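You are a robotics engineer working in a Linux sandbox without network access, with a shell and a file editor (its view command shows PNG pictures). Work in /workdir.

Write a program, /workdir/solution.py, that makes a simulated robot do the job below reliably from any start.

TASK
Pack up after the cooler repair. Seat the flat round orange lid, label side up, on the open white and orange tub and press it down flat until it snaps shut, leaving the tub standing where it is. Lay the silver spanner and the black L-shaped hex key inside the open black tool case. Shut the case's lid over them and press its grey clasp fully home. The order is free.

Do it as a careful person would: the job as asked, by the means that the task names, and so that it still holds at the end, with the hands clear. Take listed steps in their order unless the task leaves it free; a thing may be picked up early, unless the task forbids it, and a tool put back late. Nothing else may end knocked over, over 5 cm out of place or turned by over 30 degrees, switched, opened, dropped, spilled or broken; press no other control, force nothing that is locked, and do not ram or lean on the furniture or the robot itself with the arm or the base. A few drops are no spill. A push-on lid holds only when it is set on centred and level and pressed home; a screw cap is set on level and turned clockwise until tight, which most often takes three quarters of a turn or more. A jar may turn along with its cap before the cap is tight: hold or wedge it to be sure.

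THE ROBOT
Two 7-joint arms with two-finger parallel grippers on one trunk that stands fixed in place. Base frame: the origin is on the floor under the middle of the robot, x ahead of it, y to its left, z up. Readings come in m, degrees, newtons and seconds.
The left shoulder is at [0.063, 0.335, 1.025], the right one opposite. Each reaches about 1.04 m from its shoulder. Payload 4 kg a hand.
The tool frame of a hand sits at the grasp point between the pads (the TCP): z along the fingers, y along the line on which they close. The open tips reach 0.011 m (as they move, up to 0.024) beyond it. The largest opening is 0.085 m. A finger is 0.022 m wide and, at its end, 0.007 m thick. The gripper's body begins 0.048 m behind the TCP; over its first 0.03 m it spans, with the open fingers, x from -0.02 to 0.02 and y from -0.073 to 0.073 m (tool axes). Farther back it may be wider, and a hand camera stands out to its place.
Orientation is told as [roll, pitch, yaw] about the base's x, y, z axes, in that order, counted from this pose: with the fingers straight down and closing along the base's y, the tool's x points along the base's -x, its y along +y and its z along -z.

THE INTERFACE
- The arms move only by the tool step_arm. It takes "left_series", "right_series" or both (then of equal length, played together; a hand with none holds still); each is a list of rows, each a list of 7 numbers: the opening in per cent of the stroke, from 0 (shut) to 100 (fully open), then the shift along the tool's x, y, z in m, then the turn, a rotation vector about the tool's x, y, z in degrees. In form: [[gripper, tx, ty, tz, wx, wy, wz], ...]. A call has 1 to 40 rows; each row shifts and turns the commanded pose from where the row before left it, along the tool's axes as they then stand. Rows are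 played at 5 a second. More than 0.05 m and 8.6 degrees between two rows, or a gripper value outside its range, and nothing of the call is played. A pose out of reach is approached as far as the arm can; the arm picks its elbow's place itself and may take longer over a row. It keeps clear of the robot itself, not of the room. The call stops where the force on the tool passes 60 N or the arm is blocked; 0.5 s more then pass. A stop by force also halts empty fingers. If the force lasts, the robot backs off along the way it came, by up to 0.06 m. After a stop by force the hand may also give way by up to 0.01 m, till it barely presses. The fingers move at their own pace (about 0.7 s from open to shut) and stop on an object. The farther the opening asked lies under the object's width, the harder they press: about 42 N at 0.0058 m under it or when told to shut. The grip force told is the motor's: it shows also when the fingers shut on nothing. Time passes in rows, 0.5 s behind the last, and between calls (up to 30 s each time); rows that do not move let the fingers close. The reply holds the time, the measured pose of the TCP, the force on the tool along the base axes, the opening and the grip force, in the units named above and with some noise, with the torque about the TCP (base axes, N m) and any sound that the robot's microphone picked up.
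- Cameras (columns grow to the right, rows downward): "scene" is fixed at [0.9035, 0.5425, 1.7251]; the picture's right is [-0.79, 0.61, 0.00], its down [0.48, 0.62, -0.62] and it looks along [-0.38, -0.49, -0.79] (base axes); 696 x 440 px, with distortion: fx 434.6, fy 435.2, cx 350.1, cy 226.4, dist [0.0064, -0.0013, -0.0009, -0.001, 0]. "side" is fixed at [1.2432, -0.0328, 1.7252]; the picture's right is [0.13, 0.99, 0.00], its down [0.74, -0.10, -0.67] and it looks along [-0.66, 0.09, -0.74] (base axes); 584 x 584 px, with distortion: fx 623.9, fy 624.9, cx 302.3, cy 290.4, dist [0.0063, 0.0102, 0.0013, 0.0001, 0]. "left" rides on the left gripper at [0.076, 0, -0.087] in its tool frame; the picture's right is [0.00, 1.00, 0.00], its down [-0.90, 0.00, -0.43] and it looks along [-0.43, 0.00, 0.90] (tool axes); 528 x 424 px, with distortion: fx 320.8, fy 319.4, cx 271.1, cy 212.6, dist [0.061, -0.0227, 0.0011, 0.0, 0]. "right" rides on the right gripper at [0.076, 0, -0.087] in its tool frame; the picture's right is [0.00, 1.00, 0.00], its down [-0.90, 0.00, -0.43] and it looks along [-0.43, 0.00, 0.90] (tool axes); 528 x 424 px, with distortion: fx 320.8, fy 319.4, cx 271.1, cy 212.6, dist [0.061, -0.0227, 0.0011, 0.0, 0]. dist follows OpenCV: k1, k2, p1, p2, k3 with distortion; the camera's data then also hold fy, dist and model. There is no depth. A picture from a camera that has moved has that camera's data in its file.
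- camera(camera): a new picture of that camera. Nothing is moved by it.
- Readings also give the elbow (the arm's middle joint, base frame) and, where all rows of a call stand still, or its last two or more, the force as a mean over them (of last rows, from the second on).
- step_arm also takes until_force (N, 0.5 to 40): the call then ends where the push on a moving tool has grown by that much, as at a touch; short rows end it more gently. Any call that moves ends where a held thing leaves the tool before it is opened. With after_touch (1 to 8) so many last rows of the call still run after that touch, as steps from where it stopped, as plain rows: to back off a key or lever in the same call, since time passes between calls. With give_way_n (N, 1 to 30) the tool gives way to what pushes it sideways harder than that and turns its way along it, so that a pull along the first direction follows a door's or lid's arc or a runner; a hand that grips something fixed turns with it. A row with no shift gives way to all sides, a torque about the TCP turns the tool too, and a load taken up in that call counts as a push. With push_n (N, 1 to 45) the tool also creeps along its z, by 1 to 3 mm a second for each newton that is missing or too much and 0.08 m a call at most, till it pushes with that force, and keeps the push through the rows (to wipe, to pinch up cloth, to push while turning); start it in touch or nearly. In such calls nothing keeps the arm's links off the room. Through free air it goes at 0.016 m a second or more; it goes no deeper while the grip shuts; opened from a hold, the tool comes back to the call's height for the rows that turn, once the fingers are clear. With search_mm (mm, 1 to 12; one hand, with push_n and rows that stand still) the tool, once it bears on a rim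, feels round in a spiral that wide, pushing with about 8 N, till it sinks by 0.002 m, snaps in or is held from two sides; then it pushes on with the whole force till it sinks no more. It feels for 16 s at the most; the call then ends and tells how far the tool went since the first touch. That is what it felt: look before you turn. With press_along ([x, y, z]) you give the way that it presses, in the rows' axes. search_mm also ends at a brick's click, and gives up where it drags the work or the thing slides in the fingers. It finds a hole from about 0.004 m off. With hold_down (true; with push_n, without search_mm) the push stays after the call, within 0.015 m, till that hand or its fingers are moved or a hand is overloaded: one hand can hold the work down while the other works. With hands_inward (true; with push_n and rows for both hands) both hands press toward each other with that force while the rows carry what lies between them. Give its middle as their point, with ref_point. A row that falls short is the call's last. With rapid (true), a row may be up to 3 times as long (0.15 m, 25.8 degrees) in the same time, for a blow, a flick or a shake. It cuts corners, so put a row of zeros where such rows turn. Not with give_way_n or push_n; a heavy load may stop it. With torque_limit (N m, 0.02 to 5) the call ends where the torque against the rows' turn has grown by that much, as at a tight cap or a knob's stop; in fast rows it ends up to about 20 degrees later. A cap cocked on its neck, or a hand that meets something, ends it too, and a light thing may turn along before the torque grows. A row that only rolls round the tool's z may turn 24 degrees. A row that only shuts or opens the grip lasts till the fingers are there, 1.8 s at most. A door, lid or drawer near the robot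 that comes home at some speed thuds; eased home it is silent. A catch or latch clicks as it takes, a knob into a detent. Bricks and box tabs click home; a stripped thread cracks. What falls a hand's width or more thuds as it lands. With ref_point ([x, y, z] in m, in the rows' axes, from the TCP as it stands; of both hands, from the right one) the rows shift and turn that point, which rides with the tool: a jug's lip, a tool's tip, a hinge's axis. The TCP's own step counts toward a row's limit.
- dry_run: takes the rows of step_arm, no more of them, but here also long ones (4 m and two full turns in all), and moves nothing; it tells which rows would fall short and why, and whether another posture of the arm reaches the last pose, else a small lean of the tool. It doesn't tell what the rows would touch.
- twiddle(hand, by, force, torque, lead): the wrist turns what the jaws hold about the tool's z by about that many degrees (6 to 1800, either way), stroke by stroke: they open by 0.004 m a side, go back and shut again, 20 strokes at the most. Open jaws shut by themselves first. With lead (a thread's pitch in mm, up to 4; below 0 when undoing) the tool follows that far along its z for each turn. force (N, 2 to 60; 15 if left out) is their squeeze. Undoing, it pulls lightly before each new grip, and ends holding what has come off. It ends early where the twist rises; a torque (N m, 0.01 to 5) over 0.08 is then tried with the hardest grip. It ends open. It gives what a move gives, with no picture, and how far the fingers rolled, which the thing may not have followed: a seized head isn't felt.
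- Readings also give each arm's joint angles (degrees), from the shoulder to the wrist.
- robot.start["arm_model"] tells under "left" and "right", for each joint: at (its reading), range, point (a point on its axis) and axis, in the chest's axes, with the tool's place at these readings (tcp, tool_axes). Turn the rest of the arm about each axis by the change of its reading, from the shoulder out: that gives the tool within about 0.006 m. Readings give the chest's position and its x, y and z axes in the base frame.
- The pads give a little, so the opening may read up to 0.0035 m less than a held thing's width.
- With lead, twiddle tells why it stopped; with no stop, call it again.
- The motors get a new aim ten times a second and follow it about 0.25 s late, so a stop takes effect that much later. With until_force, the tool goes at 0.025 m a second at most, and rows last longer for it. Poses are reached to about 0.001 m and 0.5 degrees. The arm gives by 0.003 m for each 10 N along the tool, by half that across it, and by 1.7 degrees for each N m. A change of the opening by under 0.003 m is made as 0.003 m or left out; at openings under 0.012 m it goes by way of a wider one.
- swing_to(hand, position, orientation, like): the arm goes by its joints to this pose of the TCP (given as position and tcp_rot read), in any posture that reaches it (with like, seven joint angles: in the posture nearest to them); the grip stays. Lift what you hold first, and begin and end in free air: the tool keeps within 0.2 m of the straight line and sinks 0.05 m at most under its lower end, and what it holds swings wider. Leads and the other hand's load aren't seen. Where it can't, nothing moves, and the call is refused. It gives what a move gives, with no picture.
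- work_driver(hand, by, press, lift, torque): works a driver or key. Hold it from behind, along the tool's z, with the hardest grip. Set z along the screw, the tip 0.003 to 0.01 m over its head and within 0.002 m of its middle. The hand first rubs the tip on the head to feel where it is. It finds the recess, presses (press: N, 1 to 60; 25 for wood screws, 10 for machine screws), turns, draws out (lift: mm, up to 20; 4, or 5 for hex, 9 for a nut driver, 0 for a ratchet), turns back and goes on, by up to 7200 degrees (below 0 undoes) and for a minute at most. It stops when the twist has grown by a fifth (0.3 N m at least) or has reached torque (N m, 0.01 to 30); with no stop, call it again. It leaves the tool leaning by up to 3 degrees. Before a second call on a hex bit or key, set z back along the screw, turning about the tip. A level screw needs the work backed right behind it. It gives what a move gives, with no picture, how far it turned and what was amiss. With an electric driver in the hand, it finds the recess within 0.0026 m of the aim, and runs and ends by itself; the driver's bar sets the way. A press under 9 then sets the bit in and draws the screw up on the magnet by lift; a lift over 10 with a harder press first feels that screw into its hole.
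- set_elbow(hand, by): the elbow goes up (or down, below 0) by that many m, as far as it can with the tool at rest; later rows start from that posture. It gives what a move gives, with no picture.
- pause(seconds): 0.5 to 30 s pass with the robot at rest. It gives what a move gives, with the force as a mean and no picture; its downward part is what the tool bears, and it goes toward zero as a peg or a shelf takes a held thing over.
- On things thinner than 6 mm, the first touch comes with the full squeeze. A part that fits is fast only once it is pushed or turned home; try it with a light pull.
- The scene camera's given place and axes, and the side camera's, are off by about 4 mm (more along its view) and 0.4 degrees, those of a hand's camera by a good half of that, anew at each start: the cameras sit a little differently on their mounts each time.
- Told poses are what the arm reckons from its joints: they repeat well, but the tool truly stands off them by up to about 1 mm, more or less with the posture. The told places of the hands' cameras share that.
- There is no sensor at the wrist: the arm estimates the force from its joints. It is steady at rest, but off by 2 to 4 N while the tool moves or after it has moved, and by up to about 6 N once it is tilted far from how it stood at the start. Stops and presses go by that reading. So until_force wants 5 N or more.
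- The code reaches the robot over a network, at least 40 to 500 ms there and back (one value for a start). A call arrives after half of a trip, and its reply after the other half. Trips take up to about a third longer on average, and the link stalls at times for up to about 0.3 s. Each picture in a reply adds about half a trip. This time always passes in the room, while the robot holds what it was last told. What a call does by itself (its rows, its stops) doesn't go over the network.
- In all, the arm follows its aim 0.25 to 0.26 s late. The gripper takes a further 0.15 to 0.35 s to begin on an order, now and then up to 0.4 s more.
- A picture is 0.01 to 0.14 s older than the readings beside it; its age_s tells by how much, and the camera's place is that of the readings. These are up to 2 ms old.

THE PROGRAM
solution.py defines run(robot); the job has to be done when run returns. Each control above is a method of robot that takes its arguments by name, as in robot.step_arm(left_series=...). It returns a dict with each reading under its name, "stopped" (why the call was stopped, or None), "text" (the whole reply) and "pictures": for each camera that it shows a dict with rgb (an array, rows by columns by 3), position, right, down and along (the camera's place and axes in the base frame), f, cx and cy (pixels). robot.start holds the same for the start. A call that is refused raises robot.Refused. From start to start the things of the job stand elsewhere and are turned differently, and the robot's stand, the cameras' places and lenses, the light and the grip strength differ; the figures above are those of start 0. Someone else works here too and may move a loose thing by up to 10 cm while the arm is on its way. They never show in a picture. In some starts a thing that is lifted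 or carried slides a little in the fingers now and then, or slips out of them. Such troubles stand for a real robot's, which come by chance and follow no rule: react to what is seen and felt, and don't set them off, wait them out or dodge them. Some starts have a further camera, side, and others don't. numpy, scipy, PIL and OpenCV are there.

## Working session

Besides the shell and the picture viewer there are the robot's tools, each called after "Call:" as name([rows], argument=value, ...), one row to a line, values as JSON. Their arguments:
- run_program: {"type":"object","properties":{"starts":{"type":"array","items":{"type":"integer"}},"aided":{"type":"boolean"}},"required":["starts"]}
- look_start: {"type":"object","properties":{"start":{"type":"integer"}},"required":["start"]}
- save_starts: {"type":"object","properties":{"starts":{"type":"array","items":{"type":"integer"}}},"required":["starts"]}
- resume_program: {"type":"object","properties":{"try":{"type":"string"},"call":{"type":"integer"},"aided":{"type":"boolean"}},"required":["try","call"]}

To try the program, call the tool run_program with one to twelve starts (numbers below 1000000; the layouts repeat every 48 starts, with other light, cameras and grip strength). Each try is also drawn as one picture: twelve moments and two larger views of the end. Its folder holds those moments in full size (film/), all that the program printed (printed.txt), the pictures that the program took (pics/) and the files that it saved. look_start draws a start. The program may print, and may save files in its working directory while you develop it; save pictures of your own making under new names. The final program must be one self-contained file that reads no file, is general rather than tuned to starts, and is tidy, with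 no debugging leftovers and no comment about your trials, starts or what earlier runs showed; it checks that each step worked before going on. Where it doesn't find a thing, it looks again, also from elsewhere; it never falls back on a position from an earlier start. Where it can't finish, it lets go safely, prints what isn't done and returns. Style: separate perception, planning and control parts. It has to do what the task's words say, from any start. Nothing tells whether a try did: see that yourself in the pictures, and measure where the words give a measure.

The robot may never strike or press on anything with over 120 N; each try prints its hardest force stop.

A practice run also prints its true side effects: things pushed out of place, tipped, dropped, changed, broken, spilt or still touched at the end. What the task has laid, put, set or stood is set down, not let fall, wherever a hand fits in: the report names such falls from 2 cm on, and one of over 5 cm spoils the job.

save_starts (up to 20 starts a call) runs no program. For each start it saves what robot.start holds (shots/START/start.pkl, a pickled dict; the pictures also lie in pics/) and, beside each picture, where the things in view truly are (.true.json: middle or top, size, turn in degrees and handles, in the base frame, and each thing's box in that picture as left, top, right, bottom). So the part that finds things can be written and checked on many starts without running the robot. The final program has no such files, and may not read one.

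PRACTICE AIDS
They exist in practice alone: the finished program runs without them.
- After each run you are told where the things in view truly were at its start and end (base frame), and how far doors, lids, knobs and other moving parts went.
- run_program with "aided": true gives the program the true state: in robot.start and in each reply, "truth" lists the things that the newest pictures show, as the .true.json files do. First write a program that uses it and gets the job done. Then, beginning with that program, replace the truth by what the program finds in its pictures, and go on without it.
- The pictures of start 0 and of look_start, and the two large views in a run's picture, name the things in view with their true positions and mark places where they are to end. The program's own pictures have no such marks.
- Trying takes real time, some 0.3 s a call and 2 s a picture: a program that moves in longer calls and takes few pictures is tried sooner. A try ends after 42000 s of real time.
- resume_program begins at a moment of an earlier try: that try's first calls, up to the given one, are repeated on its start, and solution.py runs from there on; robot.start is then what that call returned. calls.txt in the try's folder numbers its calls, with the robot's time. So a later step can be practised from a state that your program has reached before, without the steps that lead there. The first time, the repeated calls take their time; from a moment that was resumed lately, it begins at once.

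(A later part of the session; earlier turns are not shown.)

```bash
cd /workdir && sed -n 381,720p src/p3*.py
```

```text
    return tip_on(tool.origin + UP * tool.level, R, tool.kind.grip_width)


def tool_grip_options(tool):
    """A flat tool is held by the whole ends of upright fingers, or by their corners: not in between."""
    touches = ("bench", "case") if tool.level else ("bench",)
    for hand, lean, side in itertools.product(HANDS, (0, -22, 22, -28, 28, -35, 35), (1, -1)):
        grip = tool_grip_pose(tool, lean, side)
        hover = backed_off(grip, 0.11)
        yield Option(abs(lean) / 40, hand, [hover, grip, shifted(grip, 0.03 * UP), hover],
                     tool_opening(tool.kind), touches, lean=lean, side=side)


def tool_load(tool, grip):
    """Balls for the held tool, in the hand's axes."""
    centres = (tool.outline() + UP * (tool.level + 0.003) - grip.p) @ grip.R
    return np.column_stack([centres, np.full(len(centres), 0.011)])


def tool_place_options(planner, hand, tool, grip, places, rise, costs_of):
    """Ways to lay the gripped tool flat on one of the places, which lie higher by rise than it did."""
    load = tool_load(tool, grip)
    for spin in range(0, 360, 15):
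        R = yawed(spin) @ grip.R
        poses = [Pose(p, R) for p in places + yawed(spin) @ (grip.p - tool.origin) + rise * UP]
        stretch = planner.arms[hand].stretch(poses)
        outlines = places[:, None] + (tool.outline() - tool.origin) @ yawed(spin).T
        costs = costs_of(outlines, tool.yaw + spin) + 15 * np.maximum(stretch - 0.68, 0)
        costs[stretch > planner.LONGEST] = np.inf
        for i in np.argsort(costs)[:5]:
            if np.isfinite(costs[i]):
                low = shifted(poses[i], 0.04 * UP)
                yield Option(costs[i], hand, [backed_off(low, 0.09), low, poses[i]], tool_opening(tool.kind),
                             ("bench", "case", "case handle", "clasp"), load=load, laid=tool.put(places[i], spin))


def room_between(outlines, tools):
    """How far each outline is from the nearest of these tools."""
    taken = np.vstack([tool.outline() for tool in tools] + [np.zeros(3)])
    return np.linalg.norm(outlines[:, :, None] - taken, axis=-1).min((1, 2))


def stowing_options(planner, scene, hand, tool, grip):
    """Places on the case's floor, clear of its walls and of the tool that lies there."""
    case, stowed = scene.case, scene.stowed.values()
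    spots = np.array(list(itertools.product(np.linspace(-0.06, 0.06, 9), np.linspace(-0.09, 0.09, 13), [0])))

    def costs_of(outlines, _):
        to_walls, to_tools = case.room_inside(outlines), room_between(outlines, stowed)
        costs = (30 * np.maximum(0.04 - to_walls, 0) + 20 * np.maximum(0.055 - to_tools, 0)
                 + 6 * np.maximum(0.02 - spots[:, 0], 0)
                 + (0 if stowed else 4 * np.maximum(0.045 - np.abs(spots[:, 1]), 0)))
        return np.where((to_walls < 0.018) | (to_tools < 0.032), np.inf, costs)

    return tool_place_options(planner, hand, tool, grip, case.at(spots), Case.FLOOR - tool.level, costs_of)


def relay_options(planner, scene, hand, tool, grip):
    """Free places on the bench from which the hand nearer to the case can take the tool."""
    shoulder = min((arm.shoulder for arm in planner.arms.values()), key=lambda p: level_gap(p, scene.case.origin))
    places = work_area(0.0, 0.03).reshape(-1, 3)
    places = places[np.linalg.norm((places - shoulder)[:, :2], axis=1) < 0.66]
    away = (places - shoulder)[:, :2]
    others = [other for kind, other in scene.tools.items() if kind is not tool.kind]

    def costs_of(outlines, yaw):
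        rooms = [block.distance(outlines).min(1) for block in scene.standing() + scene.clutter]
        room = np.min([*rooms, room_between(outlines, others), scene.bench.depth(outlines).min(1)], axis=0)
        costs = (20 * np.maximum(0.06 - room, 0) + 5 * np.maximum(np.linalg.norm(away, axis=1) - 0.52, 0)
                 + np.abs(wrapped(yaw - yaw_of(away.T), 180)) / 90)
        return np.where(room < 0.03, np.inf, costs)

    return tool_place_options(planner, hand, tool, grip, places, -tool.level, costs_of)


def plan_tool_transfer(planner, scene, tool, placing):
    """A grip on the tool with which it can also be laid down in one of placing's ways."""
    def places(option):
        return placing(planner, scene, option.hand, tool, option.poses[1])

    def reaches_places(option):
        return planner.within_reach(option) and next(places(option), None) is not None

    found = []
    for grip in itertools.islice(planner.plans(filter(reaches_places, tool_grip_options(tool))), 16):
        if found and (len(found) > 3 or grip.cost + 0.6 > min(found)[0]):
            break
        place = planner.supposing(grip.hand, grip.postures[-1]).best(places(grip))
        if place:
            found.append((grip.cost + place.cost, len(found), grip))
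    return min(found)[2] if found else None


RAKE_OPENING = 0.04


def raking_options(planner, scene, tool):
    """The open finger tips come down behind the tool and draw it sideways toward the arm."""
    others = [other for kind, other in scene.tools.items() if kind is not tool.kind]
    for hand, far, lean in itertools.product(HANDS, (0.09, 0.06, 0.035), (20, 30, 40, 48)):
        outward = tool.axes[:, 1] * np.sign(tool.axes[:, 1] @ (tool.origin - planner.arms[hand].shoulder))
        there = tool.put(tool.origin - far * outward, 0).outline()
        rooms = [block.distance(there).min() for block in scene.standing()]
        if min(*rooms, room_between(there[None], others)[0], scene.bench.depth(there).min()) > 0.025:
            R = tool_axes(leaning(lean, yaw_of(outward)), outward)
            behind = tool.kind.grip_width / 2 + 0.012
            down, drawn = (tip_on(tool.origin + x * outward + 0.001 * UP, R, RAKE_OPENING) for x in (behind, -far))
            above = shifted(down, 0.02 * UP)
            off = shifted(drawn, 0.012 * outward + 0.015 * UP)
            yield Option(lean / 50 + 15 * (0.09 - far), hand,
                         [backed_off(above, 0.1), above, down, drawn, off, backed_off(off, 0.1)],
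                         RAKE_OPENING, ("bench",))


# ---------------------------------------------------------------- ways to shut the case

STRADDLE_OPENING, STRADDLE_DEPTH = 0.046, 0.02


def straddle_poses(case, side, z, radius, flip):
    """The open fingers take the lid's side edge between them, lower it and draw out from under it."""
    outward = side * case.axes[:, 1]
    nearly_shut = np.degrees((0.003 + 0.014 / np.hypot(z[0], z[1])) / radius)
    openings = np.linspace(case.opening, nearly_shut, 11)
    poses = []
    for opening, play in zip(openings, [0.017, 0.008] + [0] * 9):
        along, _, over = case.lid_axes(opening).T
        edge = case.at(Case.HINGE) + radius * along + Case.HALF[1] * outward - 0.002 * over
        y = unit(np.cross(z, along))
        y *= np.sign(y @ over)
        tcp = edge + (STRADDLE_OPENING / 2 - play) * y + (STRADDLE_DEPTH - tip_reach(STRADDLE_OPENING)) * z
        poses.append(Pose(tcp, np.column_stack([np.cross(flip * y, z), flip * y, z])))
    sliding_off = shifted(poses[-1], 0.026 * outward)
    return [backed_off(poses[0], 0.09), *poses, sliding_off, backed_off(sliding_off, 0.08)], openings


def lowering_options(case):
    body = hand_balls(STRADDLE_OPENING)[FINGER_BALLS:]
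    for side, lean, swivel, radius, flip in itertools.product(
            (1, -1), (42, 52, 62), (0, -18, 18, -35, 35), (0.17, 0.13, 0.1), (1, -1)):
        z = leaning(lean, case.yaw - side * 90 + swivel)
        poses, openings = straddle_poses(case, side, z, radius, flip)
        balls = carried(body, poses[1:-2])
        room = min((case.lid(opening).distance(b[:, :3]) - b[:, 3]).min() for opening, b in zip(openings, balls))
        if room > 0.004:
            for hand in HANDS:
                yield Option(abs(lean - 55) / 40 + (swivel / 40) ** 2 + 8 * (0.17 - radius), hand, poses,
                             STRADDLE_OPENING, ("case", "case handle"), ("case lid",), way=(side, z, radius, flip))


PINCH_OPENING = 0.043


def clasp_pose(case, R, out, up):
    """The pose in which the finger tips' edge toward the case is this far out and up from the clasp's pivot."""
    ahead = case.axes[:, 0]
    side = np.sign(R[:, 0] @ ahead) * FINGER_HALF_WIDTH * R[:, 0]
    sinking = max(side[2] * -2, 0)
    return Pose(case.at(Case.CLASP) + out * ahead + (up + sinking) * UP + side - tip_reach(0.02) * R[:, 2], R)


def clasp_axes(case, lean, side):
    return tool_axes(leaning(lean, case.yaw), side * case.axes[:, 0])


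def clasp_lift(case, lean, side, farther=0.0):
    """The fingers come down beside the open flap, pinch it, and raise it along its arc."""
    R, slope = clasp_axes(case, lean, side), np.tan(np.radians(max(lean, 0)))
    out = max(0.0195 + 0.007 * slope, 0.007 + 0.03 * slope) + farther
    arc = [clasp_pose(case, R, out - 0.025 * (1 - cos(t)), 0.025 * sin(t) - 0.008) for t in range(0, 51, 10)]
    return [shifted(arc[0], 0.035 * UP), *arc]


def clasp_push(case, lean, side):
    """Where the shut fingers stand before the raised flap."""
    return clasp_pose(case, clasp_axes(case, lean, side), 0.04, 0.013 if lean > 0 else 0.018)


def clasp_options(case):
    for hand, lean, side in itertools.product(HANDS, (0, -12, -24, 10, 18, 24, 29), (1, -1)):
        lift, push = clasp_lift(case, lean, side), clasp_push(case, lean, side)
        hover = backed_off(lift[1], 0.1)
        poses = [hover, *lift, shifted(push, 0.006 * case.axes[:, 0]), shifted(push, -0.024 * case.axes[:, 0])]
        slant = abs(lean - side * 21)   # of the camera's sight of the flap
        yield Option((max(lean, 0) / 22) ** 2 + abs(lean) / 60 + (slant / 60) ** 2, hand, poses, PINCH_OPENING,
                     ("bench", "clasp"), ("case", "case lid"), lean=lean, side=side)


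def holding_poses(case, back, R):
    touch = tip_on(case.at(-back, 0, Case.TOP), R)
    return [backed_off(touch, 0.1), shifted(touch, 0.015 * UP), touch]


def holding_options(planner, hand, case):
    """The other hand's finger tips hold the shut lid down, in line with the clasp."""
    for back in (0.01, 0.04, 0.06):
        point = case.at(-back, 0, Case.TOP)
        for cost, R in fingertip_axes(planner, hand, point, (0, 20, 33, 45, 54), (0, -30, 30, -60, 60)):
            yield Option(0.6 * cost + 5 * back, hand, holding_poses(case, back, R),
                         touches=("case", "case lid"), back=back)


def plan_clasping(planner, case):
    """A way for one hand at the clasp that leaves the other room to hold the case."""
    found = []
    for pinch in itertools.islice(planner.plans(clasp_options(case)), 5):
        if found and pinch.cost + 0.8 > min(found)[0]:
            break
        hold = plan_holding(planner, pinch, case)
        if hold:
            found.append((pinch.cost + hold.cost, len(found), pinch))
    return min(found)[2] if found else None


def plan_holding(planner, pinch, case):
    later = planner.supposing(pinch.hand, pinch.postures[0]).reserving(pinch)
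    return later.best(holding_options(planner, other_hand(pinch.hand), case))


DRAG_OPENING = 0.06


def case_drag_options(planner, case, shift):
    """Both finger tips, wide apart, bear on the shut case and slide it without turning it."""
    top = case.at(0, 0, Case.TOP)
    for hand, lean, swivel in itertools.product(HANDS, (0, 20, 32, 42, 50), (0, -30, 30)):
        outward = yaw_of(top - planner.arms[hand].shoulder) + swivel
        down = tip_on(top, tool_axes(leaning(lean, outward), heading(outward)), DRAG_OPENING)
        there = shifted(down, shift)
        yield Option(lean / 50 + abs(swivel) / 200, hand,
                     [backed_off(down, 0.11), shifted(down, 0.015 * UP), down, there, shifted(there, 0.03 * UP),
                      backed_off(there, 0.11)], DRAG_OPENING, ("case", "case lid"))


def plan_case_shift(planner, scene):
    """The least shift of the case that brings its clasp within easy reach; None if there is none."""
    case, others = scene.case, scene.standing(but=("case", "clasp")) + scene.clutter
    inward = yaw_of(on_bench(0.2, 0) - case.origin)

    def room(shift):
        points = case.at(np.mgrid[-0.1:0.135:0.029, -0.165:0.135:0.029, :1].reshape(3, -1).T) + shift
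        return min(*(block.distance(points).min() for block in others), scene.bench.depth(points).min() + 0.03)

    found, least_room = [], min(0.015, room(np.zeros(3)) - 0.002)
    for far, swivel in [(0, 0), *itertools.product((0.04, 0.08, 0.12, 0.16), (0, -40, 40))]:
        shift = far * heading(inward + swivel)
        if found and min(found)[0] < 2.6 + 6 * far:
            break
        if min(room(part * shift) for part in (0.33, 0.66, 1)) > least_room:
            there = Case(*(case.origin + shift)[:2], case.yaw, 0)
            pinch = plan_clasping(planner.with_blocks(there.blocks()), there)
            if pinch:
                found.append((pinch.cost + 6 * far + (far > 0), tuple(shift)))
    return np.array(min(found)[1]) if found else None


# ---------------------------------------------------------------- ways to put the lid on the tub

OVER_EDGE = 0.028   # the lid's middle stays this far inside the bench's edge
LID_BITE, LID_OPENING = 0.012, 0.038


def lid_grip_pose(bench, lid, yaw, roll):
    """Level fingers, one over the other, on the rim that juts over the bench's edge."""
    z = heading(bench.yaw + yaw)
    tips = lid - (LID_RADIUS - LID_BITE) * heading(bench.yaw + np.clip(yaw, -27, 27))
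    tips[2] = BENCH + 0.0058
    return Pose(tips - tip_reach(LID_HEIGHT) * z, np.column_stack([np.cross(roll * UP, z), roll * UP, z]))


def lid_grip_options(bench, lid):
    inward = bench.axes[:, 0]
    for hand, yaw, roll in itertools.product(HANDS, (0, *range(15, 76, 10), *range(-15, -76, -10)), (1, -1)):
        grip = lid_grip_pose(bench, lid, yaw, roll)
        lifted = [shifted(grip, up * UP + far * inward) for up, far in ((0.024, 0), (0.06, 0.02), (0.095, 0.05))]
        yield Option((max(abs(yaw) - 35, 0) / 25) ** 2, hand, [backed_off(grip, 0.05), grip, *lifted],
                     LID_OPENING, ("bench",), ("lid",), way=(yaw, roll))


def lid_load(in_hand):
    """Balls for the lid, whose top's middle is at in_hand in the tool's axes."""
    angles = np.arange(0, 360, 30)
    centres = in_hand * (1, 0, 1) + 0.051 * np.column_stack([cos(angles), 0 * angles, sin(angles)])
    return np.column_stack([centres, np.full(len(centres), 0.009)])


def lid_place_poses(tub, in_hand, R):
    """The lid is laid on the rim as near the middle as the lower finger lets it, then pushed on."""
    z, tip = R[:, 2], tip_reach(LID_HEIGHT)
    aside = max(abs(in_hand[0]) - FINGER_HALF_WIDTH, 0)
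    short = np.sqrt((TUB_RADIUS + 0.005) ** 2 - aside ** 2) - (in_hand[2] - tip)
    laid = Pose(tub - short * z - R @ (in_hand * (1, 0, 1)) + (LID_HEIGHT / 2 + 0.0007) * UP, R)
    pushed = Pose(tub - (LID_RADIUS - 0.002 + tip_reach(0)) * z + 0.003 * UP, R)
    before = shifted(pushed, -(short + 0.018) * z - 0.006 * UP)     # the tipped lid's near edge rises as it goes
    above = shifted(laid, 0.025 * UP)
    return [shifted(above, 0.045 * UP - 0.125 * z), above, laid, backed_off(laid, 0.035), before, pushed,
            shifted(before, 0.04 * UP - 0.05 * z)]


def lid_place_options(hand, tub, in_hand, R):
    for spin in range(-180, 180, 12):
        yield Option(abs(spin) / 200, hand, lid_place_poses(tub, in_hand, yawed(spin) @ R), LID_OPENING,
                     ("tub",), load=lid_load(in_hand))


def plan_lid_grip(planner, bench, lid, tub):
    """A grip on the jutting lid from which it can be taken to the tub."""
    found = []
    for grip in itertools.islice(planner.plans(lid_grip_options(bench, lid)), 6):
        if found and grip.cost + 0.5 > min(found)[0]:
            break
        pose, later = grip.poses[1], planner.supposing(grip.hand, grip.postures[-1]).with_blocks({"lid": None})
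        place = later.best(lid_place_options(grip.hand, tub, (lid - pose.p) @ pose.R, pose.R))
        if place:
            found.append((grip.cost + place.cost + (place.route is not None), len(found), grip))
    if not found:
        return None
    total, _, grip = min(found)
    grip.cost = total
    return grip


def plan_lid_slide(planner, scene):
    """The place on the bench's edge to which the lid can be slid, and from which it can be taken."""
    bench, lid = scene.bench, scene.lid
    in_the_way = scene.standing(but=("lid",)) + scene.clutter
    nearest = lid - (bench.depth(lid) - OVER_EDGE) * bench.axes[:, 0]
    found = []
    for aside in (0, 0.04, -0.04, 0.08, -0.08, 0.13, -0.13, 0.18, -0.18):
        goal = nearest + aside * bench.axes[:, 1]
        if found and min(found)[0] < 1.6 + 4 * abs(aside):
            break
        rooms = np.min([block.distance(np.linspace(lid, goal, 12)) for block in in_the_way], axis=0)
        if bench.holds(goal + 0.07 * bench.axes[:, 1]) and rooms.min() > min(LID_RADIUS + 0.004, rooms[0] - 0.002):
            grip = plan_lid_grip(planner, bench, goal, scene.tub)
            if grip:
                found.append((grip.cost + 4 * abs(aside), tuple(goal)))
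    return np.array(min(found)[1]) if found else None
```

```bash
cd /workdir && sed -n 1,330p src/p4*.py
```

```text
# ================================================================ control

class Setback(Exception):
    """A step did not go as planned. It may be tried again after a new look."""


class Unseen(Setback):
    """A thing that is needed is not in the pictures."""


def planned(plan, purpose):
    if plan is None:
        raise Setback(f"no way to {purpose}")
    return plan


def seen(thing, name):
    if thing is None:
        raise Unseen(f"the {name} is not seen")
    return thing


class Body:
    """The robot's arms, grippers and cameras, with the last readings and each hand's aim."""
    FAST, BRISK, SLOW, CREEPING = 0.035, 0.018, 0.008, 0.003    # metres a row

    def __init__(self, robot):
        self.robot, self.readings, self.sounds = robot, robot.start, []
        self.arms = {hand: Arm(robot.start, hand) for hand in HANDS}
        self.aims = {hand: self.pose(hand) for hand in HANDS}
        self.openings = dict.fromkeys(HANDS, STROKE)
        self.fixed_cameras = [name for name in robot.start["pictures"] if name not in HANDS]

    def pose(self, hand):
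        turned = Rotation.from_euler("xyz", self.readings[hand + "_tcp_rot"], degrees=True)
        return Pose(np.array(self.readings[hand + "_position"]), turned.as_matrix() @ FINGERS_DOWN)

    def posture(self, hand):
        return np.radians(self.readings[hand + "_joint angles"])

    def width(self, hand):
        return self.readings[hand + "_grip_width"]

    def force(self, hand):
        return np.array(self.readings[hand + "_wrist_force"])

    def is_at(self, hand, goal, slack=0.004):
        pose = self.pose(hand)
        return np.linalg.norm(goal.p - pose.p) < slack and np.linalg.norm(turn_between(pose.R, goal.R)) < 500 * slack

    def view(self, camera):
        balls = [carried(hand_balls(self.width(hand)), [self.pose(hand)])[0] for hand in HANDS]
        balls += [self.arms[hand].link_balls(self.posture(hand)) for hand in HANDS]
        return View(self.call("camera", camera=camera)["pictures"][camera], np.vstack(balls))

    def call(self, control, **arguments):
        try:
            return getattr(self.robot, control)(**arguments)
        except self.robot.Refused as refusal:
            raise Setback(f"{control} was refused: {refusal}") from None

    def note(self, reply):
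        self.readings = reply
        self.sounds += re.findall(r"heard: (\w+)", reply["text"])

    def series(self, hand, way):
        """Rows that lead through these poses with the hand's present opening."""
        grip = 100 * self.openings[hand] / STROKE
        return [[float(x) for x in (grip, *(b.p - a.p) @ a.R, *turn_between(a.R, b.R))] for a, b in zip(way, way[1:])]

    def play(self, hand, way, **how):
        """Plays the way's rows, and tells whether they ran to their end."""
        rows = self.series(hand, way)
        for first in range(0, len(rows), 40):
            self.note(self.call("step_arm", **{hand + "_series": rows[first:first + 40]}, **how))
            if self.readings["stopped"]:
                self.aims[hand] = self.pose(hand)
                return False
        self.aims[hand] = way[-1]
        return True

    def can_follow(self, hand, poses):
        """Asks the robot whether the arm reaches all along this way from where it stands."""
        rows = self.series(hand, traced([self.aims[hand], *poses], 0.15, 30))
        return "fall short" not in self.call("dry_run", **{hand + "_series": rows[:40]})["text"]

    def follow(self, hand, poses, pace, **how):
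        """Goes through the poses, and tells whether nothing stopped the hand."""
        return self.play(hand, traced([self.aims[hand], *poses], pace, min(8.0, 300 * pace)), **how)

    def move(self, hand, poses, pace=FAST):
        """A move through free air, which has to arrive."""
        for slack in (0.002, 0.005):
            if not self.follow(hand, poses, pace):
                raise Setback(f"the {hand} hand was stopped: {self.readings['stopped']}")
            if self.is_at(hand, poses[-1], slack):
                return
            self.aims[hand], poses, pace = self.pose(hand), poses[-1:], self.SLOW
        raise Setback(f"the {hand} hand fell short")

    def feel(self, hand, goal, force=6):
        """Goes gently toward the goal, and tells whether it touched something on the way."""
        return not self.follow(hand, [goal], self.CREEPING, until_force=force)

    def press(self, hand, direction, force, rows=6, **how):
        """Presses on the spot, and tells whether the arm could keep the force up."""
        along = (direction @ self.pose(hand).R).tolist()
        kept = self.play(hand, [self.aims[hand]] * (rows + 1), push_n=force, press_along=along, **how)
        self.aims[hand] = self.pose(hand)
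        return kept

    def ease_off(self, hand, shift):
        """Leaves a thing that the hand has pressed on, without sliding along it."""
        self.follow(hand, [shifted(self.aims[hand], shift)], self.SLOW)
        self.aims[hand] = self.pose(hand)

    def grip(self, hand, opening):
        if opening != self.openings[hand]:
            self.openings[hand] = opening
            self.play(hand, [self.aims[hand]] * 3)

    def swing(self, hand, goal, like):
        orientation = Rotation.from_matrix(goal.R @ FINGERS_DOWN).as_euler("xyz", degrees=True)
        self.note(self.call("swing_to", hand=hand, position=goal.p.tolist(), orientation=orientation.tolist(),
                            like=np.degrees(like).tolist()))
        if self.readings["stopped"]:
            self.aims[hand] = self.pose(hand)
            raise Setback(f"the {hand} arm was stopped: {self.readings['stopped']}")
        self.aims[hand] = goal

    def travel(self, plan):
        """Goes to the plan's first pose by the plan's route."""
        hand, goal = plan.hand, plan.poses[0]
        if plan.load is None:
            self.grip(hand, STROKE)
        if plan.route is None:
            self.move(hand, [goal], self.FAST if plan.load is None else self.BRISK)
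        else:
            for q in plan.route[:-1]:
                self.swing(hand, self.arms[hand].forward(q)[0], q)
            self.swing(hand, goal, plan.route[-1])


class Station:
    """The robot at the bench: it looks, keeps the scene up to date, and takes its hands to places."""
    VIEWPOINTS = ([("left", 0.44, 0.0)],
                  [("left", 0.58, 0.15), ("left", 0.36, 0.55), ("right", 0.58, -0.15), ("right", 0.4, -0.62)])

    def __init__(self, robot):
        self.body, self.scene = Body(robot), Scene()
        self.at_work = {}   # for each hand, the plan to whose start it went last
        self.failed = []    # plans that ended in a setback; others are preferred

    def planner(self):
        return Planner(self.body.arms, self.scene, {hand: self.body.posture(hand) for hand in HANDS}, self.failed)

    def go(self, plan):
        """Takes the hand to the plan's start, in a posture from which it can carry the plan out."""
        body, hand = self.body, plan.hand
        self.at_work.pop(hand, None)
        if plan.route is None and not body.can_follow(hand, plan.poses):
            planner = self.planner()
            planner.find_route(plan, planner.other_arm(hand))
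        try:
            planned(plan if plan.route or body.can_follow(hand, plan.poses[:1]) else None, f"turn the {hand} arm")
            body.travel(plan)
        except Setback:
            self.failed.append(plan)
            raise
        if len(plan.poses) > 1:
            self.at_work[hand] = plan
        return plan

    def go_by(self, options, purpose):
        return self.go(planned(self.planner().best(options), purpose))

    def park(self, *hands):
        for hand in hands or sorted(HANDS, key=lambda hand: (-self.body.pose(hand).p[2].round(2), hand == "left")):
            options = parking_options(hand)
            if not self.body.is_at(hand, options[0].poses[0], 0.01):
                self.go_by(options, f"draw the {hand} arm back")

    def withdraw(self):
        """After a setback: the hands let go and leave by the way they came."""
        body = self.body
        for hand, plan in list(self.at_work.items()):
            self.failed.append(plan)
            with contextlib.suppress(Setback):
                if not body.is_at(hand, plan.poses[0], 0.02):
                    if body.width(hand) > body.openings[hand] + 0.002:
                        body.grip(hand, min(body.width(hand) + 0.015, STROKE))
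                    body.ease_off(hand, -0.035 * body.pose(hand).R[:, 2])
                    body.move(hand, plan.poses[:1], body.BRISK)
        self.at_work.clear()

    @contextlib.contextmanager
    def forgiving(self, is_done):
        """A setback that comes when the step's aim is met only makes the hands withdraw."""
        try:
            yield
        except Setback:
            if not is_done():
                raise
            self.withdraw()

    def glance(self):
        """Looks over the bench from where the hands are parked."""
        self.park()
        self.take_in([self.body.view(hand) for hand in HANDS])

    def survey(self, thorough=False):
        """Looks over the bench from more places."""
        body, scene = self.body, self.scene
        self.park()
        views = [body.view(hand) for hand in HANDS]
        for hand, x, y in self.VIEWPOINTS[0] + self.VIEWPOINTS[1] * thorough:
            self.park(other_hand(hand))
            plan = self.planner().best([Option(0, hand, [survey_pose(y, x)], STROKE)])
            if plan:
                views.append(body.view(self.go(plan).hand))
        self.park()
        if thorough:
            views += [body.view(camera) for camera in body.fixed_cameras]
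        scene.bench = seen(scene.bench or find_bench(views), "bench")
        scene.cooler = scene.cooler or find_cooler(views, scene.bench)
        self.take_in(views)
        scene.clutter = find_clutter(views, scene.bench, scene.standing())

    def take_in(self, views):
        scene = self.scene
        others = scene.standing(but=("case", "clasp", "tub", "lid"))
        case = find_case(views, scene.bench, others, scene.case) or find_case(views, scene.bench, others)
        if case:
            scene.move_case(case)
        scene.case_in_sight = case is not None
        scene.lid = find_lid(views)
        if not scene.lid_is_on_tub():
            scene.tub = find_tub(views)
        elif scene.tub is None or level_gap(scene.tub, scene.lid) > 0.03:
            scene.tub = on_bench(*scene.lid[:2], TUB_HEIGHT)
        tools = [find_tool(views, kind, scene) for kind in TOOLS if kind not in scene.stowed]
        scene.tools = {tool.kind: tool for tool in tools if tool}

    def case(self):
        return seen(self.scene.case if self.scene.case_in_sight else None, "case")

    def check_case(self, hand):
        """Measures the case anew with this hand's camera, and tells how far off it was."""
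        scene, before = self.scene, self.scene.case
        case = find_case([self.body.view(hand)], scene.bench, scene.standing(but=("case", "clasp")), before, True)
        if case is None:
            raise Setback("the case is not seen from close by")
        scene.move_case(case)
        return case.moved_from(before)

    def confirm_case(self, hand):
        """The last look before the hand goes to the case."""
        if self.check_case(hand) > 0.02:
            raise Setback("the case is not where it was")
        self.scene.case_handled = True

    def look_into_case(self, kind):
        """The tool, if it lies in the case."""
        plan = self.go_by(viewing_options(self.planner(), self.case().at(0.02, 0, 0)), "look into the case")
        tool = find_tool([self.body.view(plan.hand)], kind, self.scene, self.scene.case.origin, in_case=True)
        self.park(plan.hand)
        return tool


# ---------------------------------------------------------------- the tools

def holds(body, hand, width):
    return max(width - 0.004, 0.003) < body.width(hand) < width + 0.004


def pick_tool(station, tool, plan):
    """Takes the tool up, and gives it as it lay and the pose in which it was gripped."""
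    body, hand, kind = station.body, station.go(plan).hand, tool.kind
    found = find_tool([body.view(hand)], kind, station.scene, tool.origin, in_case=tool.level > 0)
    if found and kind is SPANNER:
        found = found.put(found.origin, tool.yaw + wrapped(found.yaw - tool.yaw, 180) - found.yaw)
    if found is None or found.moved_from(tool) > 0.02:
        raise Setback(f"the {kind.name} is not where it was")
    grip = tool_grip_pose(found, plan.lean, plan.side)
    body.grip(hand, plan.opening)
    body.move(hand, [backed_off(grip, 0.02)], body.BRISK)
    if body.feel(hand, grip, 8) and not body.is_at(hand, grip, 0.002):
        raise Setback(f"the fingers met something over the {kind.name}")
    body.follow(hand, [shifted(grip, -0.004 * UP)], body.CREEPING)     # or the fingers ride up as they shut
    body.grip(hand, 0)
    body.move(hand, [shifted(grip, 0.03 * UP)], body.SLOW)
    if not holds(body, hand, kind.grip_width):
        raise Setback(f"the {kind.name} is not in the fingers")
    body.move(hand, [backed_off(grip, 0.11)], body.BRISK)
    return found, grip


def lay_tool(body, plan, kind):
    hand, (hover, low, down) = plan.hand, plan.poses
    body.move(hand, [low, shifted(down, 0.02 * UP)], body.BRISK)
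    if not holds(body, hand, kind.grip_width):
        raise Setback(f"the {kind.name} has slipped out")
    if body.feel(hand, down, 8) and not body.is_at(hand, down, 0.012):
        body.move(hand, [low, hover], body.BRISK)
        raise Setback(f"the {kind.name} met something on its way down")
    body.grip(hand, plan.opening)
    body.move(hand, [low, hover], body.BRISK)


def transfer_tool(station, tool, plan, placing):
    """Picks the tool up and lays it down by one of placing's options; if that fails, on the bench."""
    body, hand, kind = station.body, plan.hand, tool.kind
    tool, grip = pick_tool(station, tool, plan)

    def go_to_place(options):
        return station.go_by(options(station.planner(), station.scene, hand, tool, grip), f"lay the {kind.name} down")

    try:
        place = go_to_place(placing)
        if placing is stowing_options and station.check_case(hand) > 0.012:
            place = go_to_place(placing)
            station.confirm_case(hand)
        lay_tool(body, place, kind)
    except Setback:
        if holds(body, hand, kind.grip_width):
            lay_tool(body, go_to_place(relay_options), kind)
        raise
    return place.laid
```

```bash
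cd /workdir && sed -n 331,660p src/p4*.py; cat src/p5*.py; cat dev/t_lid.py dev/diag.py dev/trace.py
```

```text
def rake_tool(station, tool):
    body = station.body
    plan = station.go_by(raking_options(station.planner(), station.scene, tool), f"reach the {tool.kind.name}")
    hand, (_, above, down, drawn, *away) = plan.hand, plan.poses
    found = find_tool([body.view(hand)], tool.kind, station.scene, tool.origin)
    if found is None or level_gap(found.origin, tool.origin) > 0.008:
        raise Setback(f"the {tool.kind.name} is not where it was")
    body.grip(hand, plan.opening)
    body.move(hand, [above], body.BRISK)
    body.feel(hand, down)
    body.follow(hand, [drawn], body.SLOW, until_force=12)
    body.move(hand, away, body.BRISK)


def stow_tool(station, kind):
    """Lays the tool in the case, or else brings it to where that can be done; tells whether it is in."""
    body, scene, case = station.body, station.scene, station.case()
    tool = seen(scene.tools.get(kind) or station.look_into_case(kind), kind.name)
    plan = plan_tool_transfer(station.planner(), scene, tool, stowing_options)
    if plan:
        laid = transfer_tool(station, tool, plan, stowing_options)
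        body.grip(plan.hand, STROKE)
        tool = find_tool([body.view(plan.hand)], kind, scene, laid.origin, in_case=True)
        print("in case:", kind.name, tool and (tool.origin - laid.origin).round(3))
        scene.stowed[kind] = tool or laid
    elif tool.level:
        scene.stowed[kind] = tool
    else:
        plan = plan_tool_transfer(station.planner(), scene, tool, relay_options)
        if plan:
            transfer_tool(station, tool, plan, relay_options)
        else:
            rake_tool(station, tool)
    return kind in scene.stowed


# ---------------------------------------------------------------- the case

def shut_case(station):
    """Takes the lid's edge loosely between the fingers and eases it down."""
    body, scene = station.body, station.scene
    plan = station.go_by(lowering_options(scene.case), "reach the case's lid")
    hand = plan.hand
    station.confirm_case(hand)
    (_, astride, *arc, sliding_off, away), _ = straddle_poses(scene.case, *plan.way)
    body.grip(hand, plan.opening)
    body.move(hand, [backed_off(astride, 0.035)], body.BRISK)
    if body.feel(hand, astride, 8):
        raise Setback("the fingers met the case's lid")
    body.move(hand, arc, 0.006)
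    body.move(hand, [sliding_off], body.CREEPING)
    body.move(hand, [away], body.BRISK)
    scene.case.opening = 0


def come_down_on(body, hand, pose, name, slack=0.005):
    """The finger tips feel for a top, which they should find in this pose."""
    body.move(hand, [shifted(pose, 0.016 * UP)], body.BRISK)
    body.feel(hand, shifted(pose, -0.01 * UP))
    if abs(body.pose(hand).p[2] - pose.p[2]) > slack:
        raise Setback(f"the {name} is not felt where it should be")


def draw_along(body, hand, shift, depth):
    """The finger tips bear on what they touch, by aiming this deep into it, and slide it."""
    bearing = shifted(body.pose(hand), -depth * UP)
    drawn = shifted(bearing, shift + 0.003 * unit(shift))   # the arm lags under the drag
    body.follow(hand, [bearing, drawn], 0.006)
    return drawn


def drag_case(station, shift):
    body, scene = station.body, station.scene
    plan = station.go_by(case_drag_options(station.planner(), station.case(), shift), "slide the case")
    hand, (_, _, down, _, *away) = plan.hand, plan.poses
    station.confirm_case(hand)
    body.grip(hand, plan.opening)
    come_down_on(body, hand, down, "shut case", 0.007)
    draw_along(body, hand, shift, 0.012)
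    scene.move_case(Case(*(scene.case.origin + shift)[:2], scene.case.yaw, 0))
    scene.case_handled = True
    body.move(hand, away, body.BRISK)


def hold_case(station, pinch):
    """The other hand bears on the shut lid, so that the case stays put when its clasp is pressed."""
    body = station.body
    plan = station.go(planned(plan_holding(station.planner(), pinch, station.scene.case), "hold the case"))
    body.grip(plan.hand, 0)
    come_down_on(body, plan.hand, plan.poses[-1], "shut case")
    station.scene.case_handled = True
    for force in (38, 30, 24):      # as hard as the arm can in this posture
        body.press(plan.hand, -UP, force - 12)
        if body.press(plan.hand, -UP, force, hold_down=True):
            return plan
    raise Setback("the case cannot be held down")


def raise_flap(body, case, pinch):
    """Pinches the flap lightly and swings it up, unless it stands up already."""
    hand = pinch.hand
    above, beside, *arc = clasp_lift(case, pinch.lean, pinch.side)
    body.grip(hand, PINCH_OPENING)
    body.move(hand, [above], body.BRISK)
    if body.feel(hand, beside, 8):
        raise Setback("the fingers met something over the clasp")
    body.grip(hand, Case.FLAP_WIDTH - 0.0025)
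    if body.width(hand) > Case.FLAP_WIDTH + 0.004:
        raise Setback("the fingers hold something wider than the clasp")
    if body.width(hand) > Case.FLAP_WIDTH - 0.002:
        body.follow(hand, arc, 0.002)
    body.grip(hand, PINCH_OPENING)


def press_clasp(body, case, pinch):
    """Presses ever harder on the raised flap, until it clicks or the case slides off."""
    hand, ahead = pinch.hand, case.axes[:, 0]
    before = clasp_push(case, pinch.lean, pinch.side)
    body.move(hand, [shifted(before, 0.006 * ahead)], body.SLOW)
    body.grip(hand, 0)
    body.feel(hand, shifted(before, -0.04 * ahead), 8)
    for force in (13, 19, 25, 31, 38, 45):
        if "click" in body.sounds or (before.p - body.pose(hand).p) @ ahead > 0.06:
            break
        body.press(hand, unit(-ahead - 0.25 * UP), force)
    print("clasp force", force)
    body.ease_off(hand, 0.04 * unit(ahead + 0.25 * UP))
    body.move(hand, pinch.poses[:1], body.BRISK)


def close_clasp(station):
    """Does the next thing toward a clasped case, and tells whether the clasp has clicked home."""
    body, scene = station.body, station.scene
    if station.case().opening > 0:
        shut_case(station)
        return False
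    shift = planned(plan_case_shift(station.planner(), scene), "reach the clasp")
    if shift.any():
        drag_case(station, shift)
        return False
    pinch = station.go(planned(plan_clasping(station.planner(), scene.case), "reach the clasp"))
    station.confirm_case(pinch.hand)
    hold = hold_case(station, pinch)
    station.confirm_case(pinch.hand)
    body.sounds.clear()
    with station.forgiving(lambda: "click" in body.sounds):
        raise_flap(body, scene.case, pinch)
        press_clasp(body, scene.case, pinch)
        body.ease_off(hold.hand, 0.05 * UP)
        body.move(hold.hand, hold.poses[:1], body.BRISK)
    if "click" not in body.sounds:
        raise Setback("the clasp did not click")
    return True


def put_case_back(station):
    """Slides the case back if the robot has moved it, and tells whether it was seen in its place."""
    shift = station.scene.case_home - station.case().origin
    if np.linalg.norm(shift) < 0.02:
        return True
    drag_case(station, shift)
    return False


# ---------------------------------------------------------------- the orange lid

def slide_lid(station):
    """Draws the lid with a finger tip until its rim juts over the bench's edge."""
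    body, scene = station.body, station.scene
    goal = planned(plan_lid_slide(station.planner(), scene), "take the lid")
    plan = station.go_by(stroke_options(station.planner(), [scene.lid, goal], ("lid", "bench")), "slide the lid")
    hand, R = plan.hand, plan.poses[0].R
    for _ in range(4):
        view = body.view(hand)
        lid = find_lid([view], [LID_HEIGHT], scene.lid)
        if lid is None or level_gap(lid, scene.lid) > 0.025:
            raise Setback("the lid is not where it was")
        scene.lid, scene.bench = lid, find_bench_edge(view, scene.bench, goal)
        if abs(scene.bench.depth(lid) - OVER_EDGE) < 0.005 and level_gap(lid, goal) < 0.02:
            return station.park(hand)
        goal = goal - (scene.bench.depth(goal) - OVER_EDGE) * scene.bench.axes[:, 0]
        body.grip(hand, 0)
        come_down_on(body, hand, tip_on(lid, R), "lid")
        drawn = draw_along(body, hand, goal - lid, 0.003)
        body.move(hand, [shifted(drawn, 0.02 * UP), backed_off(drawn, 0.12)], body.BRISK)
        body.grip(hand, STROKE)
        scene.lid = goal
    raise Setback("the lid does not follow the finger")


def take_lid(station):
    """Takes the jutting lid by its rim; gives the plan, and the lid's place in the hand's axes."""
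    body, scene = station.body, station.scene
    plan = station.go(planned(plan_lid_grip(station.planner(), scene.bench, scene.lid, scene.tub), "take the lid"))
    hand, (_, grip, *lifted) = plan.hand, plan.poses
    body.grip(hand, plan.opening)
    if body.feel(hand, grip, 8):
        raise Setback("the fingers met something at the lid")
    body.grip(hand, 0)
    if not holds(body, hand, LID_HEIGHT):
        raise Setback("the lid is not in the fingers")
    body.move(hand, lifted, body.SLOW)
    in_hand, scene.lid = (scene.lid - grip.p) @ grip.R, None
    return plan, in_hand


def see_held_lid(body, hand, in_hand, view):
    """The lid's place in the hand's axes as this picture shows it, or None."""
    pose = body.pose(hand)
    expected = pose.p + pose.R @ in_hand
    lid = find_lid([view], [expected[2] - BENCH], expected)
    return None if lid is None else (lid - pose.p) @ pose.R


def bring_lid(station, hand, in_hand):
    """Brings the lid beside the tub, where the other hand's camera sees both; gives them and the picture."""
    body, scene, watcher = station.body, station.scene, other_hand(hand)
    R, eyes = body.aims[hand].R, []
    for _ in range(4):
        plan = station.go_by(lid_place_options(hand, scene.tub, in_hand, R), "bring the lid to the tub")
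        planner = station.planner().reserving(plan)
        station.go(planned(planner.best(viewing_options(planner, scene.tub, [watcher], eyes)), "watch the lid"))
        view = body.view(watcher)
        held, tub = see_held_lid(body, hand, in_hand, view), find_tub([view])
        if held is None or tub is None:
            eyes.append(view.eye)
        elif level_gap(tub, scene.tub) < 0.02:
            return held, tub, view
        else:
            in_hand, scene.tub = held, tub
        station.park(watcher)
    raise Setback("lid and tub are not seen side by side")


def lower_lid(station, hand, in_hand):
    """Lowers the lid onto the tub's rim, watched all the way; gives the tub and the poses that follow."""
    body = station.body
    in_hand, tub, first_view = bring_lid(station, hand, in_hand)
    R = body.aims[hand].R
    body.move(hand, lid_place_poses(tub, in_hand, R)[1:2], body.SLOW)
    held = see_held_lid(body, hand, in_hand, body.view(other_hand(hand)))
    in_hand = in_hand if held is None else held
    hover, above, laid, *rest = lid_place_poses(tub, in_hand, R)
    body.move(hand, [above], body.SLOW)
    body.feel(hand, laid, 8)
    hiding = [lid_block(pose.p + R @ in_hand) for pose in (hover, laid)]
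    tub_stands = looks_unchanged(first_view, body.view(other_hand(hand)), tub_block(tub), hiding)
    if not (tub_stands and holds(body, hand, LID_HEIGHT)):
        body.move(hand, [above, shifted(hover, 0.02 * UP)], body.SLOW)
        raise Setback("the lid has slipped out" if tub_stands else "the tub is not where it was")
    return tub, rest


def return_lid(station, taking, in_hand):
    """Lays the held lid back on the bench's edge."""
    hand, way_back = taking.hand, taking.poses[:0:-1]
    station.park(other_hand(hand))
    station.go_by([Option(0, hand, way_back, LID_OPENING, ("bench",), load=lid_load(in_hand))], "put the lid back")
    station.body.move(hand, way_back[1:], station.body.SLOW)
    station.at_work[hand] = taking


def lay_lid(station):
    """Carries the lid to the tub, lays it on the rim and pushes it on into its seat."""
    body, scene = station.body, station.scene
    taking, in_hand = take_lid(station)
    hand = taking.hand
    try:
        tub, (clear, before, pushed, away) = lower_lid(station, hand, in_hand)
    except Setback:
        if holds(body, hand, LID_HEIGHT):
            return_lid(station, taking, in_hand)
        raise
    body.grip(hand, LID_OPENING)
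    body.move(hand, [clear], body.SLOW)
    body.grip(hand, 0)
    body.move(hand, [before], body.SLOW)
    body.follow(hand, [pushed], 0.002, until_force=10)
    body.move(hand, [before, away], body.SLOW)
    lid = seen(find_lid([body.view(other_hand(hand))], [LID_ON_TUB], tub), "lid")
    print("lid off", (lid - tub).round(4))
    if level_gap(lid, tub) > 0.03:
        raise Setback("the lid is not on the tub")
    scene.lid = scene.tub + lid - tub
    station.park(other_hand(hand), hand)


def press_lid(station):
    """A finger tip draws the loose lid to the tub's middle, if it is not there, and presses it until it snaps."""
    body, scene = station.body, station.scene
    to_middle = (scene.tub - scene.lid) * (1, 1, 0)
    plan = station.go_by(stroke_options(station.planner(), [scene.lid], ("lid", "tub")), "press the lid")
    hand, R = plan.hand, plan.poses[0].R
    lid = find_lid([body.view(hand)], [LID_ON_TUB], scene.lid)
    if lid is None or level_gap(lid, scene.lid) > 0.02:
        raise Setback("the tub is not where it was")
    body.sounds.clear()
    with station.forgiving(lambda: "snap" in body.sounds):
        body.grip(hand, 0)
        come_down_on(body, hand, tip_on(lid + to_middle, R), "lid", 0.008)
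        if np.linalg.norm(to_middle) > 0.003:
            draw_along(body, hand, to_middle, 0.003)
        for force in (15, 22, 28, 33, 39, 45):
            if not body.press(hand, -UP, force) or "snap" in body.sounds:
                break
        print("pressed", force, body.sounds)
        body.ease_off(hand, 0.04 * UP)
        body.move(hand, plan.poses[-2:], body.BRISK)
    if "snap" not in body.sounds:
        raise Setback("the lid did not snap")


def seal_tub(station):
    """Puts the lid on the tub, if it is not there, and snaps it shut."""
    seen(station.scene.lid, "lid")
    seen(station.scene.tub, "tub")
    if not station.scene.lid_is_on_tub():
        slide_lid(station)
        lay_lid(station)
    press_lid(station)
    return True


# ================================================================ the job

TRIES, ROUNDS = 7, 2


def carry_out(station, step):
    """Repeats a step, each time after a new look, until it tells that it is done."""
    search = station.scene.bench is None
    for tried in range(TRIES):
        try:
            if search:
                station.survey(thorough=tried > 0)
            else:
                station.glance()
            search = False
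            if step(station):
                return True
        except Setback as setback:
            print(f"setback: {setback}")
            search = search or isinstance(setback, Unseen)
            station.withdraw()
    return False


Step = namedtuple("Step", "action needs if_undone")

STOW_SPANNER = Step(lambda station: stow_tool(station, SPANNER), (), "the spanner is not in the case")
STOW_HEX_KEY = Step(lambda station: stow_tool(station, HEX_KEY), (), "the hex key is not in the case")
CLOSE_CASE = Step(close_clasp, (STOW_SPANNER, STOW_HEX_KEY), "the case is not shut and clasped")
SEAL_TUB = Step(seal_tub, (), "the lid is not snapped onto the tub")


def run(robot):
    station = Station(robot)
    undone, case_in_place = [STOW_SPANNER, STOW_HEX_KEY, CLOSE_CASE, SEAL_TUB], True
    for step in undone * ROUNDS:
        if step in undone and not any(needed in undone for needed in step.needs):
            if carry_out(station, step.action):
                undone.remove(step)
            if step is CLOSE_CASE:
                case_in_place = carry_out(station, put_case_back)
    with contextlib.suppress(Setback):
        station.park()
    faults = [step.if_undone for step in undone] + ["the case is not back in its place"] * (not case_in_place)
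    print("not done: " + "; ".join(faults) if faults else "done")
exec(open('/workdir/dev/diag.py').read())
for n in map(int,sys.argv[1:]):
    sc,arms,Q=setup(n); Q={h:arms[h].postures(parking_options(h)[0].poses[0])[0] for h in HANDS}
    sc.case.opening=0; P=Planner(arms,sc,Q); t=time.time()
    goal=plan_lid_slide(P,sc)
    if goal is None: print(n,'no slide'); continue
    sc.lid=goal; P=Planner(arms,sc,Q); g=plan_lid_grip(P,sc.bench,goal,sc.tub); pose=g.poses[1]; ih=(goal-pose.p)@pose.R
    sc.lid=None; P=Planner(arms,sc,Q).supposing(g.hand,g.postures[-1]); pl=P.best(lid_place_options(g.hand,sc.tub,ih,pose.R))
    P2=P.supposing(g.hand,pl.postures[0]).reserving(pl); w=other_hand(g.hand)
    opts=list(viewing_options(P2,sc.tub,[w])); b=P2.best(opts)
    print(n,g.hand,g.way,'tub',sc.tub.round(2),'swing' if pl.route is not None else 'straight',len(opts),b and round(b.cost,2),f'{time.time()-t:.1f}s')
    if not b: why(P2,list(viewing_options(P2,sc.tub,[w])))
exec(open('/workdir/dev/lib.py').read())
from collections import Counter
def setup(n):
    st,sc=true_scene(n); arms={h:Arm(st,h) for h in HANDS}; Q={h:arms[h].postures(survey_pose(y,0.42))[0] for h,y in(('left',0.42),('right',-0.42))}
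    return sc,arms,Q
def worst(P,o):
    balls,touching=loaded_hand(o.opening,o.load); B=carried(balls,traced(o.poses)); res=[]
    for name,block in P.blocks.items():
        if name in o.ignores: continue
        d=block.distance(B[...,:3])-B[...,3]-block.margin
        if name in o.touches: d[:,:touching]=9
        i=np.unravel_index(d.argmin(),d.shape); res.append((d.min(),name,f'{i[0]}/{len(d)}',tuple(balls[i[1]].round(3).tolist())))
    oa=P.other_arm(o.hand); f=B.reshape(-1,4); res.append(((cdist(f[:,:3],oa[:,:3])-f[:,3:]-oa[:,3]).min()-0.015,'other arm','',''))
    return min(res)
def why(P,opts,show=3,maxn=30):
    C=Counter(); near=[]; ok=[]; sm=9
    for o in opts:
        s=P.arms[o.hand].stretch(o.poses); sm=min(sm,s.max())
        if s.max()>P.LONGEST: C['far']+=1; continue
        if s.min()<P.SHORTEST: C['near']+=1; continue
        w=worst(P,o)
        if w[0]<=0: C[w[1]]+=1; near.append((round(w[0],4),*w[1:],o.hand,{k:v for k,v in vars(o).items() if k in('leans','lean','side','way') and k!='way' or k=='way' and len(v)==2})); continue
        ok.append(o)
    ok.sort(key=lambda o:o.cost)
    for o in ok[:maxn]:
        oa=P.other_arm(o.hand)
        if not P.find_postures(o,oa): C['postures']+=1
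        elif o.route is not None and not P.find_route(o,oa): C['route']+=1
        else: C['OK']+=1
    print('  ',dict(C),'least stretch %.3f'%sm)
    if not C['OK']:
        for x in sorted(near,key=lambda x:-x[0])[:show]: print('     ',x)
    return ok


# ---- development tracing
import json as _json, pickle as _pickle, time as _time, traceback as _tb, sys as _sys
_log=open('trace.txt','w'); _views=[]; _T={}; _n=[0]
def _where():
    return '<'.join([f.name for f in _tb.extract_stack()[:-2] if f.name not in('play','follow','run','<module>','attempt','_run','_run_code','_run_module_as_main')][::-1][:3])
def _brief(reply):
    o=''
    for t in reply.get('truth',[]):
        k=t['name']+(' body' if t['name']=='tool case' and 'top' not in t else ''); v=[t.get(x) for x in('centre','yaw','tilt','now') if x in t]
        if k not in _T or str(_T[k][0])!=str(v): o+=f' | {k[-9:]} {v}'.replace(', ',' ')
        _T[k]=(v,t)
    return o
_note=Body.note
def _traced_note(self,reply):
    old=self.readings; _note(self,reply); _n[0]+=1
    h=max(HANDS,key=lambda h:np.abs(np.subtract(reply[h+'_joint angles'],old[h+'_joint angles'])).sum()+1000*abs(reply[h+'_grip_width']-old[h+'_grip_width']))
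    print(_n[0],f"{reply['clock']:.0f}",_where(),h[0],reply[h+'_position'],'F',reply[h+'_wrist_force'],'w',reply[h+'_grip_width'],(reply['stopped'] or '')[:70],re.findall(r'heard: .*',reply['text']) or '',_brief(reply),file=_log,flush=True)
Body.note=_traced_note
_vinit=View.__init__
def _traced_view(self,camera):
    real=self.robot; got=[]
    class Spy:
        Refused=real.Refused
        def camera(s,**k): got.append(real.camera(**k)); return got[0]
    def init(v,picture,balls): _vinit(v,picture,balls); got.append(balls)
    self.robot=Spy(); View.__init__=init
    try: v=_view(self,camera)
    finally: self.robot=real; View.__init__=_vinit
    _n[0]+=1; print(_n[0],'VIEW',len(_views),camera,_where(),_brief(got[0]),file=_log,flush=True)
    _views.append(dict(call=_n[0],camera=camera,where=_where(),balls=got[1],truth={k:x[1] for k,x in _T.items()},seen=[t['name'] for t in got[0].get('truth',[])])); _pickle.dump(_views,open('views.pkl','wb'))
    return v
_view=Body.view; Body.view=_traced_view
def _show(x):
    if isinstance(x,Placed): return f"{x.origin[:2].round(4)} {wrapped(x.yaw):.1f} {getattr(x,'opening','')}"
    if isinstance(x,Option): return f"{x.hand} {x.cost:.2f} "+str({k:np.round(v,2).tolist() for k,v in vars(x).items() if k in('leans','lean','side','back','tip')})
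    return str(np.round(x,4)) if isinstance(x,np.ndarray) else str(x)[:80]
def _spy(name):
    f=globals()[name]
    def g(*a,**k):
        t=_time.process_time(); r=f(*a,**k); print('     ',name,_show(r),f'{_time.process_time()-t:.1f}s',file=_log,flush=True); return r
    globals()[name]=g
for _f in [n for n in list(globals()) if n.startswith(('find_','plan_')) and n not in('find_border','find_circle')]: _spy(_f)
```

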